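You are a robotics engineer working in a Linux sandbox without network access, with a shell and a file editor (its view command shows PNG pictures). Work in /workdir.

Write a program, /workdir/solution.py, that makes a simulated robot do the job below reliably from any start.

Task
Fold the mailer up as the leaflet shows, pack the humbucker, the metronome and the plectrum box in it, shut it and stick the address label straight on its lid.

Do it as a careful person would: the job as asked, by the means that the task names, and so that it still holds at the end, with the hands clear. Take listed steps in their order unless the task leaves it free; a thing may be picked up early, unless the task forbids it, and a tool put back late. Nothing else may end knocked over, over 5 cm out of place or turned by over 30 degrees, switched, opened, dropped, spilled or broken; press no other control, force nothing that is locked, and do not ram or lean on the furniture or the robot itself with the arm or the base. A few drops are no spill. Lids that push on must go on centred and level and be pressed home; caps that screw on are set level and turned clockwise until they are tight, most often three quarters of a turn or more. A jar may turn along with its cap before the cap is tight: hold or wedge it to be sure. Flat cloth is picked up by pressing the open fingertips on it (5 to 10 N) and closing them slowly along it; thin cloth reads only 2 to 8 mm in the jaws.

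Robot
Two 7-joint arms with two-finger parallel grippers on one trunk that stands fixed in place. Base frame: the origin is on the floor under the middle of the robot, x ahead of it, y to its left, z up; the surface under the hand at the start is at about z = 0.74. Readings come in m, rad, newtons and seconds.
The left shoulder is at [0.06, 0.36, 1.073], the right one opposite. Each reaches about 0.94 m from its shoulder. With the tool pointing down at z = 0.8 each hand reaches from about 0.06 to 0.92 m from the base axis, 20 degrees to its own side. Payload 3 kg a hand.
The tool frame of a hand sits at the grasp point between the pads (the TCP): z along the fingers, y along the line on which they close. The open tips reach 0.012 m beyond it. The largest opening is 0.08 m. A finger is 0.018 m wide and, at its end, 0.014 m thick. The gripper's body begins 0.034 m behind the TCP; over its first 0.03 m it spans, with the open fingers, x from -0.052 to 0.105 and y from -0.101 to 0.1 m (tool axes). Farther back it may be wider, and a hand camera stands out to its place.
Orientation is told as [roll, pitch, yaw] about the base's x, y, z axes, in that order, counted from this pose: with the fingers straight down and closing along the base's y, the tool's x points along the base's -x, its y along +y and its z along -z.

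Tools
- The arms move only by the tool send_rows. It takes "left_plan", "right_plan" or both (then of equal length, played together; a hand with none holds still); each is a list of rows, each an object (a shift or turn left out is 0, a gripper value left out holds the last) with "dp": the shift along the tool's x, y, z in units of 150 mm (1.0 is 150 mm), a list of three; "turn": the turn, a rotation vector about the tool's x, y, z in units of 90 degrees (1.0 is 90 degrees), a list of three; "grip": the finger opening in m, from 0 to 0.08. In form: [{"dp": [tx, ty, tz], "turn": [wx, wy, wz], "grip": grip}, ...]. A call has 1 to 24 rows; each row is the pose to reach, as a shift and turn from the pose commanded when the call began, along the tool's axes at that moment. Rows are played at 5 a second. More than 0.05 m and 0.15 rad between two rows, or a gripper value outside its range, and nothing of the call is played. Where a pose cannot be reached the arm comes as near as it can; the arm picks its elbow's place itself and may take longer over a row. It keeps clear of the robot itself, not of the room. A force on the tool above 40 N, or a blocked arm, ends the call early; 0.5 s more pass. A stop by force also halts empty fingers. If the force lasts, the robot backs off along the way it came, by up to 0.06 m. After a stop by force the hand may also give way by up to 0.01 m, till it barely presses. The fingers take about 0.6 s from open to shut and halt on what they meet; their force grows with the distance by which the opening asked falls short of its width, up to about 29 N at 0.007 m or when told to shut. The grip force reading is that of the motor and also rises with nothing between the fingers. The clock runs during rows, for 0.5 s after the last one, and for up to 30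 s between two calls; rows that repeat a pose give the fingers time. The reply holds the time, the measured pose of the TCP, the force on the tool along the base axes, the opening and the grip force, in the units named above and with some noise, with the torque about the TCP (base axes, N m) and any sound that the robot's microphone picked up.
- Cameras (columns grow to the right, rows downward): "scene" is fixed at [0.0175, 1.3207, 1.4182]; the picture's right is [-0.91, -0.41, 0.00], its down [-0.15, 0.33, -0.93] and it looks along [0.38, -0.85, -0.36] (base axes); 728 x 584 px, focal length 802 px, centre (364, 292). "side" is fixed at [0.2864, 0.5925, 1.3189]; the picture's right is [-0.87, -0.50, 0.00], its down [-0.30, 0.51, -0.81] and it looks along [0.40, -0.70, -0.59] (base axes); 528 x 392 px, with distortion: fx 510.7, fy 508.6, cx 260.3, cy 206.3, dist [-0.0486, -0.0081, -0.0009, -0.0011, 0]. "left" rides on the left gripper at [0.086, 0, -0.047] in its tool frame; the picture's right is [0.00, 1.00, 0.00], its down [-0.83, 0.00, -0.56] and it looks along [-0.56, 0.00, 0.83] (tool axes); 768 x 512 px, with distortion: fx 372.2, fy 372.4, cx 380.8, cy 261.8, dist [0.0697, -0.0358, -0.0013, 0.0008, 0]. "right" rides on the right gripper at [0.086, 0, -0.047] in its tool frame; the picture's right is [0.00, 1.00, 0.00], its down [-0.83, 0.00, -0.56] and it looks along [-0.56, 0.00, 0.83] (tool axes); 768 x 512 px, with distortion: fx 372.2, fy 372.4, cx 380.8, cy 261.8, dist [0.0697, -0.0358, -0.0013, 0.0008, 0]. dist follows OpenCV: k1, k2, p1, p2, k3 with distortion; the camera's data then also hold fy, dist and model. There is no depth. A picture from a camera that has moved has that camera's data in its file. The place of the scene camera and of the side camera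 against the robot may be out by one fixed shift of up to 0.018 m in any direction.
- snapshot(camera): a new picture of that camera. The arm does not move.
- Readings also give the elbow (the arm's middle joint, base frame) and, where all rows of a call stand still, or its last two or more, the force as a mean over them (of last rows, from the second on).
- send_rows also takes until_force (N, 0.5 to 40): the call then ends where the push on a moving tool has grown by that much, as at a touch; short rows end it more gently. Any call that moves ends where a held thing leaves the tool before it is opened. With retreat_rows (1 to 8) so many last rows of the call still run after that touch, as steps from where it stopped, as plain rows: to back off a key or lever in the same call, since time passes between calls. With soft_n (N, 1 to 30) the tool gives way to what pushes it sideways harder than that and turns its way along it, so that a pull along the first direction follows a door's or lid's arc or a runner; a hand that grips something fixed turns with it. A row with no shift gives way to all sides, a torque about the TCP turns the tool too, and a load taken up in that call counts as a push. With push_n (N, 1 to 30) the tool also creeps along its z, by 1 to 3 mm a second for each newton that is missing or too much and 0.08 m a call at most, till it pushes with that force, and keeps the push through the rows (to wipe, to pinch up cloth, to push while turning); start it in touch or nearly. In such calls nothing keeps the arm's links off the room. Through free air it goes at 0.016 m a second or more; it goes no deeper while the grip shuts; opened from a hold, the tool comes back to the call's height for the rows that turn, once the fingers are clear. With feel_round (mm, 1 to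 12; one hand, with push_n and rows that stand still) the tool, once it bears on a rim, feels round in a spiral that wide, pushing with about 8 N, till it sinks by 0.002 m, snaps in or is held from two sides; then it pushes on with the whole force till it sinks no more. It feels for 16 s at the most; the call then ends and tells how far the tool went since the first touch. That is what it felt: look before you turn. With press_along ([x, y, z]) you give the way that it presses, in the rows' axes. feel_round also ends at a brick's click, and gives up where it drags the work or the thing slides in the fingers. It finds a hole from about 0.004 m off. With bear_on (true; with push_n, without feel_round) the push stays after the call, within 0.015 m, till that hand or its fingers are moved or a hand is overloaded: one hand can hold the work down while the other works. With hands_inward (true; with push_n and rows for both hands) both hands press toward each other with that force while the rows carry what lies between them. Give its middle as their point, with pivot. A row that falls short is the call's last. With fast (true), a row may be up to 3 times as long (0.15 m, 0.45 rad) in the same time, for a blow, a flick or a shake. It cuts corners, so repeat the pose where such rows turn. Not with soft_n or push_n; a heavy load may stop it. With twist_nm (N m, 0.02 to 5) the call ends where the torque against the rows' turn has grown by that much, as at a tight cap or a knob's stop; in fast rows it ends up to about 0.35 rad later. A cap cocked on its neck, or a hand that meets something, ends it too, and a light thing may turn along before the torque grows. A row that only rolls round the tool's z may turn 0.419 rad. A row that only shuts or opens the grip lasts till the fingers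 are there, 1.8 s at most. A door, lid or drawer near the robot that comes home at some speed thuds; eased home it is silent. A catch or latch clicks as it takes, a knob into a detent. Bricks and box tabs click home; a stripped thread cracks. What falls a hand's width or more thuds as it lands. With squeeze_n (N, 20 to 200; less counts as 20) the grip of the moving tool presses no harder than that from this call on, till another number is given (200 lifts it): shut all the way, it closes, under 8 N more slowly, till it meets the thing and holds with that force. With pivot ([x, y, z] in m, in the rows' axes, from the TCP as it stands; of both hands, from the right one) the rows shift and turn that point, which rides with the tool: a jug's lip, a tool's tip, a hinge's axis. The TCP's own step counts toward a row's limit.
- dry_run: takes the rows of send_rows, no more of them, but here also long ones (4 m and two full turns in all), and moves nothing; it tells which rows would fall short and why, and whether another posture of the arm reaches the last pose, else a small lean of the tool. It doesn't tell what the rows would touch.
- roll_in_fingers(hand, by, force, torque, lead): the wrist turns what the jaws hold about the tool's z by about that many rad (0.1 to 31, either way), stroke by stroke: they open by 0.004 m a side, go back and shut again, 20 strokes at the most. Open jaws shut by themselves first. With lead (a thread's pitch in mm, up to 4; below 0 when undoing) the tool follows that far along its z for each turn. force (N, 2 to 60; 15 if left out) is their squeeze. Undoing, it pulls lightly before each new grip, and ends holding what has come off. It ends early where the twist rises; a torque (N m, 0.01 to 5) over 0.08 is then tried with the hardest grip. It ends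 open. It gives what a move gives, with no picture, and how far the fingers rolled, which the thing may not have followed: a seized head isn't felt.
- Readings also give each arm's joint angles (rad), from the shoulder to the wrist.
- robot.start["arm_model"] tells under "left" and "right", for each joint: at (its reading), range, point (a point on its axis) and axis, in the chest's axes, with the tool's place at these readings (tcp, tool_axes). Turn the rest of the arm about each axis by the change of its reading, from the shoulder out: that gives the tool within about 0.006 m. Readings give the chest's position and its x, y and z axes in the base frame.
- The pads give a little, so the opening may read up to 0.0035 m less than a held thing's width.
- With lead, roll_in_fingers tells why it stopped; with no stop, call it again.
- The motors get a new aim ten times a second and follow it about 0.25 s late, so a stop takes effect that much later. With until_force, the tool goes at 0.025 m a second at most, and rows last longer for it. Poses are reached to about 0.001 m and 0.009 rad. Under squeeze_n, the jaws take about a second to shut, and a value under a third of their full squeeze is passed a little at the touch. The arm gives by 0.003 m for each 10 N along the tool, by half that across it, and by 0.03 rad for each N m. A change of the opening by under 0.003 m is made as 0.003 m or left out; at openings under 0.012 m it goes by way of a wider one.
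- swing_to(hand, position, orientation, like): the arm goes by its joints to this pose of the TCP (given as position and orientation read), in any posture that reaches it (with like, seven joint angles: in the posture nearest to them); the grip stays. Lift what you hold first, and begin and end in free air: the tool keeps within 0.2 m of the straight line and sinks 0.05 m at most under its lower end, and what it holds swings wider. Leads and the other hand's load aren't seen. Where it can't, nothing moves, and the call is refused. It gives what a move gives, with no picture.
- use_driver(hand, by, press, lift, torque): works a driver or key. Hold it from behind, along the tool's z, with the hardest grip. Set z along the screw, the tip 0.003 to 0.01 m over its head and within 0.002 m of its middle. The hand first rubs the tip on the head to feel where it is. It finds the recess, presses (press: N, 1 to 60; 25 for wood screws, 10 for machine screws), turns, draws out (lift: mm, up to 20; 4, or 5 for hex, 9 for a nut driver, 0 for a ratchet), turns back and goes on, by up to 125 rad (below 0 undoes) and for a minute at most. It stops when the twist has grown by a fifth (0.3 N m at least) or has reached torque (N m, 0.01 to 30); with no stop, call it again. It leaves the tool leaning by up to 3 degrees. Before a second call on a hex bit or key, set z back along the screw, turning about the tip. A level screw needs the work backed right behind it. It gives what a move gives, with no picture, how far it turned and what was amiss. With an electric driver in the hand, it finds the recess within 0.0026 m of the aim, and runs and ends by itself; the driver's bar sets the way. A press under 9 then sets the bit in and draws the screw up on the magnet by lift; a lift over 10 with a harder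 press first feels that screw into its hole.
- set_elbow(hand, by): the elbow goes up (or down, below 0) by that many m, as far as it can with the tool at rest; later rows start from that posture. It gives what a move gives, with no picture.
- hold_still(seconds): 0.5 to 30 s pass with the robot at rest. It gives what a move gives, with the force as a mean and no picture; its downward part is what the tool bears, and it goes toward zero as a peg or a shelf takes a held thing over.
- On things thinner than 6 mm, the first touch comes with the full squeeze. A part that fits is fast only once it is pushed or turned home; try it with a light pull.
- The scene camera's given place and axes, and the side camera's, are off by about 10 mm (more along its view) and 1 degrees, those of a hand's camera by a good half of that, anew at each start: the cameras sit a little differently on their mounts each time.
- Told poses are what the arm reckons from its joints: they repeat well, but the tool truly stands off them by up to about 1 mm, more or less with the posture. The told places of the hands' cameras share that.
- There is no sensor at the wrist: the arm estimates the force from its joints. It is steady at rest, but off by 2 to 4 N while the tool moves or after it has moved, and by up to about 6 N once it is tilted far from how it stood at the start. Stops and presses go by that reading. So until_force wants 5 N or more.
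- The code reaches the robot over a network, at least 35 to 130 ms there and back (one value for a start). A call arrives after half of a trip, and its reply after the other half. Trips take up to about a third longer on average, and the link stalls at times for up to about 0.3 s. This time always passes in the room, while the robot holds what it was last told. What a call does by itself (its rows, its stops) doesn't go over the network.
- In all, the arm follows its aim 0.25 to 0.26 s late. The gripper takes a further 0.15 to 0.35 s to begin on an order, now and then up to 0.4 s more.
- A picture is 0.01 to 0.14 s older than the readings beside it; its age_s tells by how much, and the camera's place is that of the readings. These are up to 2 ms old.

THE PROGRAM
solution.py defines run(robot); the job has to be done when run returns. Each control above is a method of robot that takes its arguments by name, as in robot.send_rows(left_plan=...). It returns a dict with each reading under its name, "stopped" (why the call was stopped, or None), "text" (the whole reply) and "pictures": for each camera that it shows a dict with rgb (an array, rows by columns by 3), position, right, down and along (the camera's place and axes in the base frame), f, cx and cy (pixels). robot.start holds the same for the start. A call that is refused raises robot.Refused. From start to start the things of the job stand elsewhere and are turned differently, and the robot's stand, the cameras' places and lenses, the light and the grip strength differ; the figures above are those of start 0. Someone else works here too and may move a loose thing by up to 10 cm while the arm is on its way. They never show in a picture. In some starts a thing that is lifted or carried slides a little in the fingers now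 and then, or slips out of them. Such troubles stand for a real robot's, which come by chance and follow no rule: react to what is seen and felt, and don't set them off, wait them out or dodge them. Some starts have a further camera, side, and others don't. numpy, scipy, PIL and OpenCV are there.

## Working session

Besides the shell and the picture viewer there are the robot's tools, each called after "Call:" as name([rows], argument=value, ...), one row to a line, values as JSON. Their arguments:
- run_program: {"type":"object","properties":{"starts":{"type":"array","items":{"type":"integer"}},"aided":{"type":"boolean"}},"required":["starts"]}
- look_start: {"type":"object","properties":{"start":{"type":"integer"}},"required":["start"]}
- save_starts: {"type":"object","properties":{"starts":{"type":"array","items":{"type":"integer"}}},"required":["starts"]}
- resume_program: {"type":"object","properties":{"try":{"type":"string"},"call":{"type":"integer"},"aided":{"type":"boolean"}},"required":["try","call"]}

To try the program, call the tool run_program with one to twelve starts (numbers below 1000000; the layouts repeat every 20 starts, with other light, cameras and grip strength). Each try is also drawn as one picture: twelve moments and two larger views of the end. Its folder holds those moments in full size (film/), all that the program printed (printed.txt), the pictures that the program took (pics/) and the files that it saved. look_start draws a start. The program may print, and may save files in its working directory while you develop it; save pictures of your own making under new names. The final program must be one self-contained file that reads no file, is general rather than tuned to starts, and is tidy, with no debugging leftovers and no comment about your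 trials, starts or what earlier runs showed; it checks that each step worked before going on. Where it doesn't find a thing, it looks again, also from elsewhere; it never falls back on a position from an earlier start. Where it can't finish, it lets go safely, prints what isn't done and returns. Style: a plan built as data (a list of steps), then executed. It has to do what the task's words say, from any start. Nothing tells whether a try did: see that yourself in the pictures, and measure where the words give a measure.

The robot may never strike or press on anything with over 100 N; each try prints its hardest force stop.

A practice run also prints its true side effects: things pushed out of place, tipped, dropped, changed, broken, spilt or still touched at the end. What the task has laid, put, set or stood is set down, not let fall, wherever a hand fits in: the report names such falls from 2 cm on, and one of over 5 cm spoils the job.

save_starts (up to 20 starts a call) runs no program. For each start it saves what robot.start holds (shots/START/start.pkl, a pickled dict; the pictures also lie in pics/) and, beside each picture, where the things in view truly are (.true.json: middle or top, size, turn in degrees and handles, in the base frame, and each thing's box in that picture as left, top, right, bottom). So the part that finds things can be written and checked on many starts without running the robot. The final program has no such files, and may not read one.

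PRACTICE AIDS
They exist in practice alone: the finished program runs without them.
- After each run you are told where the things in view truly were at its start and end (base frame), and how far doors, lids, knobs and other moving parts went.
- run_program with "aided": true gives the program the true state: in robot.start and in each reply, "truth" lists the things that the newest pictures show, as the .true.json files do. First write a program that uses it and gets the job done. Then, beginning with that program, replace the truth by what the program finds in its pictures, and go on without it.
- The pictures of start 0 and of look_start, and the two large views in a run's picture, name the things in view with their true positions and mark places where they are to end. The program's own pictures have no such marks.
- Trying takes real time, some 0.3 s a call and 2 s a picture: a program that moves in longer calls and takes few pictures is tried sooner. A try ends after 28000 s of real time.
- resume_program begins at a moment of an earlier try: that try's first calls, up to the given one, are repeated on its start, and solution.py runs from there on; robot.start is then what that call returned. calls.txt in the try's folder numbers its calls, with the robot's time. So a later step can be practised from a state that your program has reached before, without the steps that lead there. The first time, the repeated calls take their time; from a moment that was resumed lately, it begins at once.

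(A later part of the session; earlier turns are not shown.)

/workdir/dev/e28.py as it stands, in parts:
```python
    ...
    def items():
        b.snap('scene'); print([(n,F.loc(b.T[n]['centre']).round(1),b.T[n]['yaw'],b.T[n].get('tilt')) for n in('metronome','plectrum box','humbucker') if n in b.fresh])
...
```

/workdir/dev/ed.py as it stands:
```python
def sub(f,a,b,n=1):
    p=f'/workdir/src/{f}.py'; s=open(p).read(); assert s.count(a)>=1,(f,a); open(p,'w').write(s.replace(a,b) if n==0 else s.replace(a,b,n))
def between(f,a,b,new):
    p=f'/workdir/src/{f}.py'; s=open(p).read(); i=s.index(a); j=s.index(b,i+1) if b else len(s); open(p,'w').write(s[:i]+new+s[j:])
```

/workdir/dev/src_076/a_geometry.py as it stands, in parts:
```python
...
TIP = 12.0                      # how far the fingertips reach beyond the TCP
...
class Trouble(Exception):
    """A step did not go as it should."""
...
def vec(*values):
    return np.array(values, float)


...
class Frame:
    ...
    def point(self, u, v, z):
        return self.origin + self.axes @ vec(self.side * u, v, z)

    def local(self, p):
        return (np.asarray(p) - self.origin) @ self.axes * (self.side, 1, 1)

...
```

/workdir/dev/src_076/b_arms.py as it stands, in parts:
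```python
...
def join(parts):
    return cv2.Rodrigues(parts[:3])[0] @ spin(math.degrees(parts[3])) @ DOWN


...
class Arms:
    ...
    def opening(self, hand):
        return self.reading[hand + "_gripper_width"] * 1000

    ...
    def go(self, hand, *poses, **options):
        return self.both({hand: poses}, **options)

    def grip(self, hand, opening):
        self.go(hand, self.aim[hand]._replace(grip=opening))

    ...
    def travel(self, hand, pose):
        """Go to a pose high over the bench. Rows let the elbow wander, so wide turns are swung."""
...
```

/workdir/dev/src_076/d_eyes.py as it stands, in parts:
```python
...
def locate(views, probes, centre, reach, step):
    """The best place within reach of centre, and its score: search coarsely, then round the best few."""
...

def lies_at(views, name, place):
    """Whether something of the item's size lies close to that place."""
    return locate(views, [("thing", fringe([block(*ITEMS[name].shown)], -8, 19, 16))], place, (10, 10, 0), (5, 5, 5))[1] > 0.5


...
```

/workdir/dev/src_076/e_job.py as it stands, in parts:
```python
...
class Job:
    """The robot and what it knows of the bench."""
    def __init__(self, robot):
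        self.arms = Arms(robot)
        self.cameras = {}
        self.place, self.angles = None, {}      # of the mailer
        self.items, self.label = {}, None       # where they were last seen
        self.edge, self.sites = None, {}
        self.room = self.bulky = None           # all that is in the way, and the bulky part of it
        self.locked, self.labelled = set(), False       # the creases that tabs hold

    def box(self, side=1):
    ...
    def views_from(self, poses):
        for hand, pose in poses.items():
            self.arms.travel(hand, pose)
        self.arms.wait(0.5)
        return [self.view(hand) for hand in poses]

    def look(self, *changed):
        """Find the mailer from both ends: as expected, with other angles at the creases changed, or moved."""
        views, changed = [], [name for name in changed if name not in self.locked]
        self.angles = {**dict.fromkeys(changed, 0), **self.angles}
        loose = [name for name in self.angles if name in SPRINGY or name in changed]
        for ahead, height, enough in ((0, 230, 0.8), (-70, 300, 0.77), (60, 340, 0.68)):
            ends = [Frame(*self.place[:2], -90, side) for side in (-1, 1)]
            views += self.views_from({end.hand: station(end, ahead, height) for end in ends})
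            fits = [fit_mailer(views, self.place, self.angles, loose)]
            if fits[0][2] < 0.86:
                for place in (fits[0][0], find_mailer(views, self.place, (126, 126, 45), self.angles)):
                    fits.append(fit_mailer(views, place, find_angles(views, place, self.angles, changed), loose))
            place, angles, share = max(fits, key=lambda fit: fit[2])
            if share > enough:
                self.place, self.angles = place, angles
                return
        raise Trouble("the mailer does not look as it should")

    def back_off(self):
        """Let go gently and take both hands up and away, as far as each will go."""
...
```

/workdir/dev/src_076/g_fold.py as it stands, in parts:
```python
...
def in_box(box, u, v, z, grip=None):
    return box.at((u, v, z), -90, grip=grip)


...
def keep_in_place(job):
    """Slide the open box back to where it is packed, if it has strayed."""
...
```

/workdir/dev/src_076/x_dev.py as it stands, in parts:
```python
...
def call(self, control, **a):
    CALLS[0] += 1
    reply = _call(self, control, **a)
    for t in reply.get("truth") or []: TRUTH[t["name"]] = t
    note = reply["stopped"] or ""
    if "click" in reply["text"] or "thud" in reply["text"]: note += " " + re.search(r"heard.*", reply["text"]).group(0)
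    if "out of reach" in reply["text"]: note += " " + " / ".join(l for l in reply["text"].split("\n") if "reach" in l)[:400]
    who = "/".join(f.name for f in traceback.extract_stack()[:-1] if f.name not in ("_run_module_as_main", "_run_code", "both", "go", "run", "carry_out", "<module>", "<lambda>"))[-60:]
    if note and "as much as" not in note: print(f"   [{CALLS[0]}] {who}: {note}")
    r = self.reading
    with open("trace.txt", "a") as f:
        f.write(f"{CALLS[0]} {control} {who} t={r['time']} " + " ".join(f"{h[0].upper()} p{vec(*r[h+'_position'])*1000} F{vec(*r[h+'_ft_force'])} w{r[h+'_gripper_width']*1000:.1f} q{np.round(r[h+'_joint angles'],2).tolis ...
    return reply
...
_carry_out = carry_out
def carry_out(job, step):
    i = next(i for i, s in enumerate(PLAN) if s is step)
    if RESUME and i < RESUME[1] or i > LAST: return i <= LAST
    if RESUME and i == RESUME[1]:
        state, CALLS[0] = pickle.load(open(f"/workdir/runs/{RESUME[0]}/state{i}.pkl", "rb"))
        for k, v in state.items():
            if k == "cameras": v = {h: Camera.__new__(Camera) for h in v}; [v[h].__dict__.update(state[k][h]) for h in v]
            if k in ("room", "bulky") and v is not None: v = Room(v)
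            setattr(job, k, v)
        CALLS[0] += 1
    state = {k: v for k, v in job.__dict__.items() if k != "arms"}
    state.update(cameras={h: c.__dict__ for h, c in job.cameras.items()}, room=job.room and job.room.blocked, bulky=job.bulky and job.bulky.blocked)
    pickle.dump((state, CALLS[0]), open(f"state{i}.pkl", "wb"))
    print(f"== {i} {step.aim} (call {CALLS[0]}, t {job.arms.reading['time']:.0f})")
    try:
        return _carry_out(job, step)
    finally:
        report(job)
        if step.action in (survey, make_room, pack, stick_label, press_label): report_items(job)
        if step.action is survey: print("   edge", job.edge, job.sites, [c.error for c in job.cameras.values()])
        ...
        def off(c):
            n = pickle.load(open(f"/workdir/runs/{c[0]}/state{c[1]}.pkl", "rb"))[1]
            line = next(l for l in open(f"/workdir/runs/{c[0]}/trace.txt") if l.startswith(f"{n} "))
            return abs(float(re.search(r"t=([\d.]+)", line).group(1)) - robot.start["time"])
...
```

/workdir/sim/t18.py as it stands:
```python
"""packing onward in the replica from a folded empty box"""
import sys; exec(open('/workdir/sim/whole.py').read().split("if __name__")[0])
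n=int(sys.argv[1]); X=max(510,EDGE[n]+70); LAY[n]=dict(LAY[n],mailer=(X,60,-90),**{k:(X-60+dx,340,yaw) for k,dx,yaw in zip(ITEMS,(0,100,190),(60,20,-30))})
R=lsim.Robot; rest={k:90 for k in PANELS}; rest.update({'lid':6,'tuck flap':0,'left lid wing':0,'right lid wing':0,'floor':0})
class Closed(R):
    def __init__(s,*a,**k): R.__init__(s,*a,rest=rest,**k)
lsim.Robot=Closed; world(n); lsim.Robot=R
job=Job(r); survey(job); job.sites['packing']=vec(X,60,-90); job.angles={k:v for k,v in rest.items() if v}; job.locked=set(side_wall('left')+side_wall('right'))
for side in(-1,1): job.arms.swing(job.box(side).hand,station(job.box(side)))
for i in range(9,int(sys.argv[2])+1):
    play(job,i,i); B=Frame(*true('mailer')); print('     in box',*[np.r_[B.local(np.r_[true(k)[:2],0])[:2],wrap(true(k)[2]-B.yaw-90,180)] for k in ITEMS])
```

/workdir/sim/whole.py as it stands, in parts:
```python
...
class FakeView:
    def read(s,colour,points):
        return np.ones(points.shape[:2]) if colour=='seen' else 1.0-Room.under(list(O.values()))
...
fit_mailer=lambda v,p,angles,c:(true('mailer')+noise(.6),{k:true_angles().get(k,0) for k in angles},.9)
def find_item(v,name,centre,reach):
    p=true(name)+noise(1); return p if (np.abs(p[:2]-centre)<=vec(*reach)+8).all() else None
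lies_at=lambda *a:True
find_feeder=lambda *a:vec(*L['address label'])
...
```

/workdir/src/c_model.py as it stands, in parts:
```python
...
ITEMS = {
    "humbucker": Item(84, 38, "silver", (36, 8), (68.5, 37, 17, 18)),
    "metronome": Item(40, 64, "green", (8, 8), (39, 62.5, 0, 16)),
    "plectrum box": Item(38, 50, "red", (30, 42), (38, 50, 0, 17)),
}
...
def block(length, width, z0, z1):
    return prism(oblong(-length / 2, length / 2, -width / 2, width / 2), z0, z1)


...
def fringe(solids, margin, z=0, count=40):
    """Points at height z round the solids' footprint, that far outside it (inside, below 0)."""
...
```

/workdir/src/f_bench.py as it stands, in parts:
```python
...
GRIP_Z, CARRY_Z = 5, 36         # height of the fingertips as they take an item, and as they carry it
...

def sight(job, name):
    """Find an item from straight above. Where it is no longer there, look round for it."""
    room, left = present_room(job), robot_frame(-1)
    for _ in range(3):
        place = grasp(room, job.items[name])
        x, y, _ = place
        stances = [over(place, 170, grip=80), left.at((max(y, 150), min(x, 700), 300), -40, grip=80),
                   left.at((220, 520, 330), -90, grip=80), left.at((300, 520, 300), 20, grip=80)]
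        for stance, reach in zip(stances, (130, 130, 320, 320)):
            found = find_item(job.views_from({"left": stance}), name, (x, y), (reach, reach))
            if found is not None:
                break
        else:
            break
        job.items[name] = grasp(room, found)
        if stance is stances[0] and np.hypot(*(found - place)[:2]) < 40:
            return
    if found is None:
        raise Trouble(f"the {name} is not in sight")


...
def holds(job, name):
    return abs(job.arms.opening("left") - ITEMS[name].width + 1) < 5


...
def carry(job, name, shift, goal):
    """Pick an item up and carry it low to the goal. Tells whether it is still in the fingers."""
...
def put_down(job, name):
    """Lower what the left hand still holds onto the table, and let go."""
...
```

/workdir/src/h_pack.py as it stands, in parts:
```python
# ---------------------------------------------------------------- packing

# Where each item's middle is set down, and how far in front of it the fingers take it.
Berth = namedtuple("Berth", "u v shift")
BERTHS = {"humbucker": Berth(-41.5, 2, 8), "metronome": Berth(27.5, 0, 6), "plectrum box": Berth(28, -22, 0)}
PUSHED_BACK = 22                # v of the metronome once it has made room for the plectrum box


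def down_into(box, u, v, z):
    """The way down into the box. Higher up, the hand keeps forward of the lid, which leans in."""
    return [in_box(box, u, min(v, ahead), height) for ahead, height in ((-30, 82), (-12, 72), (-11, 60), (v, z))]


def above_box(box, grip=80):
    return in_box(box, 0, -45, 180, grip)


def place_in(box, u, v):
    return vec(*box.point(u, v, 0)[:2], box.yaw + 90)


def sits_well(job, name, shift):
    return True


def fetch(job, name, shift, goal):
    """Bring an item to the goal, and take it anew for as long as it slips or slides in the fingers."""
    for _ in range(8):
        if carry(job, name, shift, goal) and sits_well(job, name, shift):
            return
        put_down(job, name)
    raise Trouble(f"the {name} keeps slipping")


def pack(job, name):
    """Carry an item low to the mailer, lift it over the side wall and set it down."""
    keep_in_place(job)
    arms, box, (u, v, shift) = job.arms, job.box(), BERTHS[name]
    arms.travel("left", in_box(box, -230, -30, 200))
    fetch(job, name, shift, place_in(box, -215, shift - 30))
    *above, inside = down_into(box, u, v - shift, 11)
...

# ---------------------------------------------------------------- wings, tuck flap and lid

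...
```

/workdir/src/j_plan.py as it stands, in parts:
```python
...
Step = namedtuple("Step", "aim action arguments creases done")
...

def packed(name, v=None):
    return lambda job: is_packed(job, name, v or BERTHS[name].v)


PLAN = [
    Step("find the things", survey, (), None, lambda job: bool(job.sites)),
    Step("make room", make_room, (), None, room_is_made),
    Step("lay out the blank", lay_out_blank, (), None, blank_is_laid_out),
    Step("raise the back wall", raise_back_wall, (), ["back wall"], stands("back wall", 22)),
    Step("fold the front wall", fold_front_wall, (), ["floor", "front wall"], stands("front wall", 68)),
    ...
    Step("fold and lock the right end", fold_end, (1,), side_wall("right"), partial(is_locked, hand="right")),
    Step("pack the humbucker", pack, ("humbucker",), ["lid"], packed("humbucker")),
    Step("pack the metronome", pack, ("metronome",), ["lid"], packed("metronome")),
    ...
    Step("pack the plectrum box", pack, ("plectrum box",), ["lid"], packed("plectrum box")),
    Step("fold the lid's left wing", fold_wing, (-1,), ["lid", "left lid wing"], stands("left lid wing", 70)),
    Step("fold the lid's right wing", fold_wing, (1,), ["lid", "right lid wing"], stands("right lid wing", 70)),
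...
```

```bash
cd /workdir && cat > /tmp/e3.py <<'EOF'
exec(open('/workdir/dev/ed.py').read())
between('h_pack','# ---------------------------------------------------------------- packing','# ---------------------------------------------------------------- wings',
'''# ---------------------------------------------------------------- packing

# Where each item's middle comes to lie, clear of the lid's wings, and how far in front of it the fingers take it.
Berth = namedtuple("Berth", "u v shift")
BERTHS = {"humbucker": Berth(-41.5, 2, 8), "metronome": Berth(27.5, 22, 6), "plectrum box": Berth(28, -22, 0)}
FARTHEST = -6                   # the open lid lets the hand go no farther back


def down_into(box, u, v, z):
    """The way down into the box. Higher up, the hand keeps forward of the lid, which leans in."""
    return [in_box(box, u, min(v, ahead), height) for ahead, height in ((-30, 82), (-12, 72), (-11, 60), (v, z))]


def above_box(box, grip=80):
    return in_box(box, 0, -45, 180, grip)


def place_in(box, u, v):
    return vec(*box.point(u, v, 0)[:2], box.yaw + 90)


def fetch(job, name, shift, goal):
    """Bring an item to the goal, and pick it up again when it slips."""
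    for _ in range(6):
        if carry(job, name, shift, goal):
            return
        put_down(job, name)
    raise Trouble(f"the {name} keeps slipping out of the fingers")


def push_back(arms, box, u, v):
    """Come down behind the front wall and push what lies there back to v, with both fingertips."""
    arms.go("left", *[in_box(box, u, -34.5, z, 30) for z in (82, 82, 82, 60)])
    if not arms.go("left", in_box(box, u, -34.5, 13), step=5, until_force=8):
        arms.go("left", in_box(box, u, v - 9, 13), step=4)
        arms.go("left", in_box(box, u, v - 17, 13), in_box(box, u, v - 17, 60))
    arms.go("left", in_box(box, u, -30, 82))


def pack(job, name):
    """Carry an item low to the mailer, lift it over the side wall and set it down."""
    keep_in_place(job)
    arms, box, (u, v, shift) = job.arms, job.box(), BERTHS[name]
    arms.travel("left", in_box(box, -230, -30, 200))
    fetch(job, name, shift, place_in(box, -215, shift - 30))
    stand = min(v - shift, FARTHEST)
    *above, inside = down_into(box, u, stand, 11)
    way = [in_box(box, -215, -30, CARRY_Z), in_box(box, -210, -30, 82), *above[:2]]
    arms.go("left", *way[1:], step=45)
    if holds(job, name):
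        arms.go("left", above[2], inside, step=5, until_force=8)
    z = box.local(arms.aim["left"].p)[2] - TIP
    if z > 34 or not holds(job, name):
        arms.go("left", *above[::-1], *way[1::-1])
        put_down(job, name)
        raise Trouble(f"the {name} was not set down in the box")
    arms.grip("left", arms.opening("left") + 5)
    job.packed.add(name)
    arms.go("left", in_box(box, u, stand - 1, z + 15), step=5)
    arms.go("left", *above[::-1])
    if stand < v - shift:
        push_back(arms, box, u, v - ITEMS[name].length / 2)
    arms.go("left", above_box(box))


def is_packed(job, name):
    """Whether the item shows where it was set down or else, by its colour, anywhere in the box."""
    box, berth = job.box(), BERTHS[name]
    views = job.views_from({"left": above_box(box)})
    place = place_in(box, berth.u, berth.v)
    if name not in job.packed or not shows_in_box(views, name, place, (10, 10, 0)):
        if not shows_in_box(views, name, place_in(box, 0, 0), (30, 60, 89), by_colour=True):
            return False
    job.items[name] = place
    return True


''')
between('d_eyes','def lies_at(','def find_item(','''def shows_in_box(views, name, centre, reach, by_colour=False):
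    """Whether something of the item's size, and its colour if asked, lies within reach of centre."""
    item = ITEMS[name]
    probes = [("thing", fringe([block(*item.shown)], -8, 19, 16)), (item.colour, block(*item.mark, 19, 19)[:4] * (0.7, 0.7, 1))]
    return locate(views, probes[:1 + by_colour], centre, reach, (5, 5, 15))[1] > 0.5


''')
sub('e_job','''        self.locked, self.labelled = set(), False       # the creases that tabs hold
''','''        self.locked = set()                     # the creases that tabs hold
        self.packed, self.labelled = set(), False
''')
sub('e_job','''            if share > enough:
                self.place, self.angles = place, angles
                return
''','''            if share > enough:
                moved = np.hypot(*(place - self.place)[:2]) > 60
                self.place, self.angles = place, angles
                return self.look(*changed) if moved else None
''')
sub('f_bench','''        sight(job, name)
        stands =''','''        sight(job, name)
        if job.locked and (np.abs(job.box().local(job.items[name])[:2]) < (100, 55)).all():
            raise Trouble(f"the {name} lies on or in the box")
        stands =''')
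between('j_plan','def packed(name','PLAN = [','')
between('j_plan','    Step("pack the humbucker"','    Step("fold the lid\'s left','''    *[Step("pack the " + name, pack, (name,), ["lid"], partial(is_packed, name=name)) for name in BERTHS],
''')
between('j_plan','def carry_out(',None,'''def guarded(job, aim, action, *arguments):
    """What the action gives. When it runs into trouble, the hands let go and back off."""
    try:
        return action(job, *arguments)
    except Trouble as trouble:
        print(f"Trouble while trying to {aim}: {trouble}")
        job.back_off()
        return None


def check(job, step):
    if step.creases is not None:
        job.look(*step.creases)
    return bool(step.done(job))


def carry_out(job, step):
    """Try a step up to three times, for as long as its outcome can be seen. Tells whether it worked."""
    for _ in range(3):
        guarded(job, step.aim, step.action, *step.arguments)
        for _ in range(2):
            done = guarded(job, "see the outcome", check, step)
            if done is not None:
                break
        if done is not False:
            return bool(done)
    return False


def run(robot):
    job, steps = Job(robot), list(PLAN)
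    while steps and carry_out(job, steps[0]):
        del steps[0]
    if steps:
        job.back_off()
        print("Not done: " + ", ".join(step.aim for step in steps))
    else:
        print("The mailer is packed, shut and labelled.")
''')
EOF
python3 /tmp/e3.py && sed -i 's/^lies_at=lambda \*a:True/shows_in_box=lambda *a,**k:True/' sim/whole.py && sed -i 's/"go", "run", "carry_out"/"go", "run", "carry_out", "guarded", "check"/' src/x_dev.py && (timeout 300 python3 sim/t18.py 3 11 2>&1 | cut -c1-250 | tail -30) & (cd /workdir; sleep 2; timeout 560 python3 sim/plan20.py 2>&1 | cut -c1-230); wait
```

```text
== 9 pack the humbucker
    True t=64 [510.  60. -90.] fw90 bw90 l6 lfe90 lbe90 low90 lwt90 liw90 rfe90 rbe90 row90 rwt90 riw90 | [512.9 101.3  -0.1] [550. 340.  20.] [640. 340. -30.]
     in box [-41.3   2.9  -0.1] [-280.   40.   20.] [-280.  130.  -30.]
== 10 pack the metronome
    True t=96 [510.  60. -90.] fw90 bw90 l6 lfe90 lbe90 low90 lwt90 liw90 rfe90 rbe90 row90 rwt90 riw90 | [512.9 103.1  -0.1] [531.7  32.2   0. ] [640. 340. -30.]
    !! watch apart 0.18
     in box [-43.1   2.9  -0.1] [27.8 21.7  0. ] [-280.  130.  -30.]
== 11 pack the plectrum box
    True t=124 [510.  60. -90.] fw90 bw90 l6 lfe90 lbe90 low90 lwt90 liw90 rfe90 rbe90 row90 rwt90 riw90 | [512.9 103.1  -0.1] [531.7  32.2   0. ] [487.8  31.6   0. ]
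    !! watch apart 0.179
     in box [-43.1   2.9  -0.1] [27.8 21.7  0. ] [ 28.4 -22.2   0. ]
0 f525,40(0) l520,10(0) r520,120(0) p520,60(0) | route 0 0 legs 2 |  ple>0 hum>0 met>0 2s
1 f525,40(0) l520,10(0) r520,120(0) p520,60(0) | route 0 0 legs 1 |  met>0 hum>0 1s
2 f425,40(0) l510,10(0) r510,120(0) p510,60(0) | route 0 0 legs 2 |  ple>0 met>0 hum>0 3s
3 f375,40(0) l500,10(0) r485,120(0) p510,60(0) | route 0 0 legs 1 |  met>0 ple>0 hum>0 2s
4 f475,40(0) l510,10(0) r510,120(0) p510,60(0) | route 0 0 legs 3 |  met>0 ple>0 hum>0 2s
5 f325,40(0) l500,5(0) r480,120(0) p510,60(0) | route 0 0 legs 2 |  met>0 ple>0 hum>0 2s
6 f425,40(0) l510,10(0) r510,120(0) p510,60(0) | route 0 0 legs 2 |  met>0 2s
7 f375,40(0) l460,10(0) r470,120(0) p500,60(0) | route 5 0 legs 2 |  ple>0 hum>0 met>0 2s
8 f475,40(0) l510,10(0) r510,120(0) p510,60(0) | route 0 0 legs 1 |  met>0 hum>0 ple>0 1s
9 f425,40(0) l510,10(0) r510,120(0) p510,60(0) | route 0 0 legs 3 |  hum>0 met>0 2s
10 f425,40(0) l510,10(0) r510,120(0) p510,60(0) | route 0 0 legs 1 |  ple>0 met>0 hum>0 1s
11 f325,40(0) l510,10(0) r470,120(0) p505,60(0) | route 0 0 legs 2 |  hum>0 met>0 ple>0 2s
12 f425,40(0) l510,-5(0) r510,120(0) p510,60(0) | route 0 0 legs 1 |  pick ple 15 ple>0 hum>0 met>0 1s
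13 f425,40(0) l510,10(0) r510,120(0) p510,60(0) | route 0 0 legs 1 |  ple>0 met>0 hum>0 1s
14 f525,40(0) l520,10(0) r520,120(0) p520,60(0) | route 0 0 legs 1 |  ple>0 met>0 1s
15 f325,40(0) l510,10(0) r455,190(0) p470,65(0) | route 0 0 legs 3 |  met>0 hum>0 2s
16 f375,40(0) l510,10(0) r510,170(0) p510,60(0) | route 0 0 legs 4 |  pick ple 10 ple>0 met>0 hum>0 3s
17 f525,40(0) l520,10(0) r520,120(0) p520,60(0) | route 0 0 legs 2 |  met>0 hum>0 ple>0 3s
18 f325,40(0) l480,10(0) r480,120(0) p510,60(0) | route 0 0 legs 2 |  met>0 hum>0 1s
19 f325,40(0) l455,-20(0) r460,100(0) p480,60(0) | route 0 0 legs 1 |  ple>0 met>0 hum>0 1s
```

```bash
cd /workdir && ./build.sh src/x_dev.py && cp -r src dev/src_078 && python3 -m pyflakes solution.py 2>/dev/null | head
```

```text
(no output)
```

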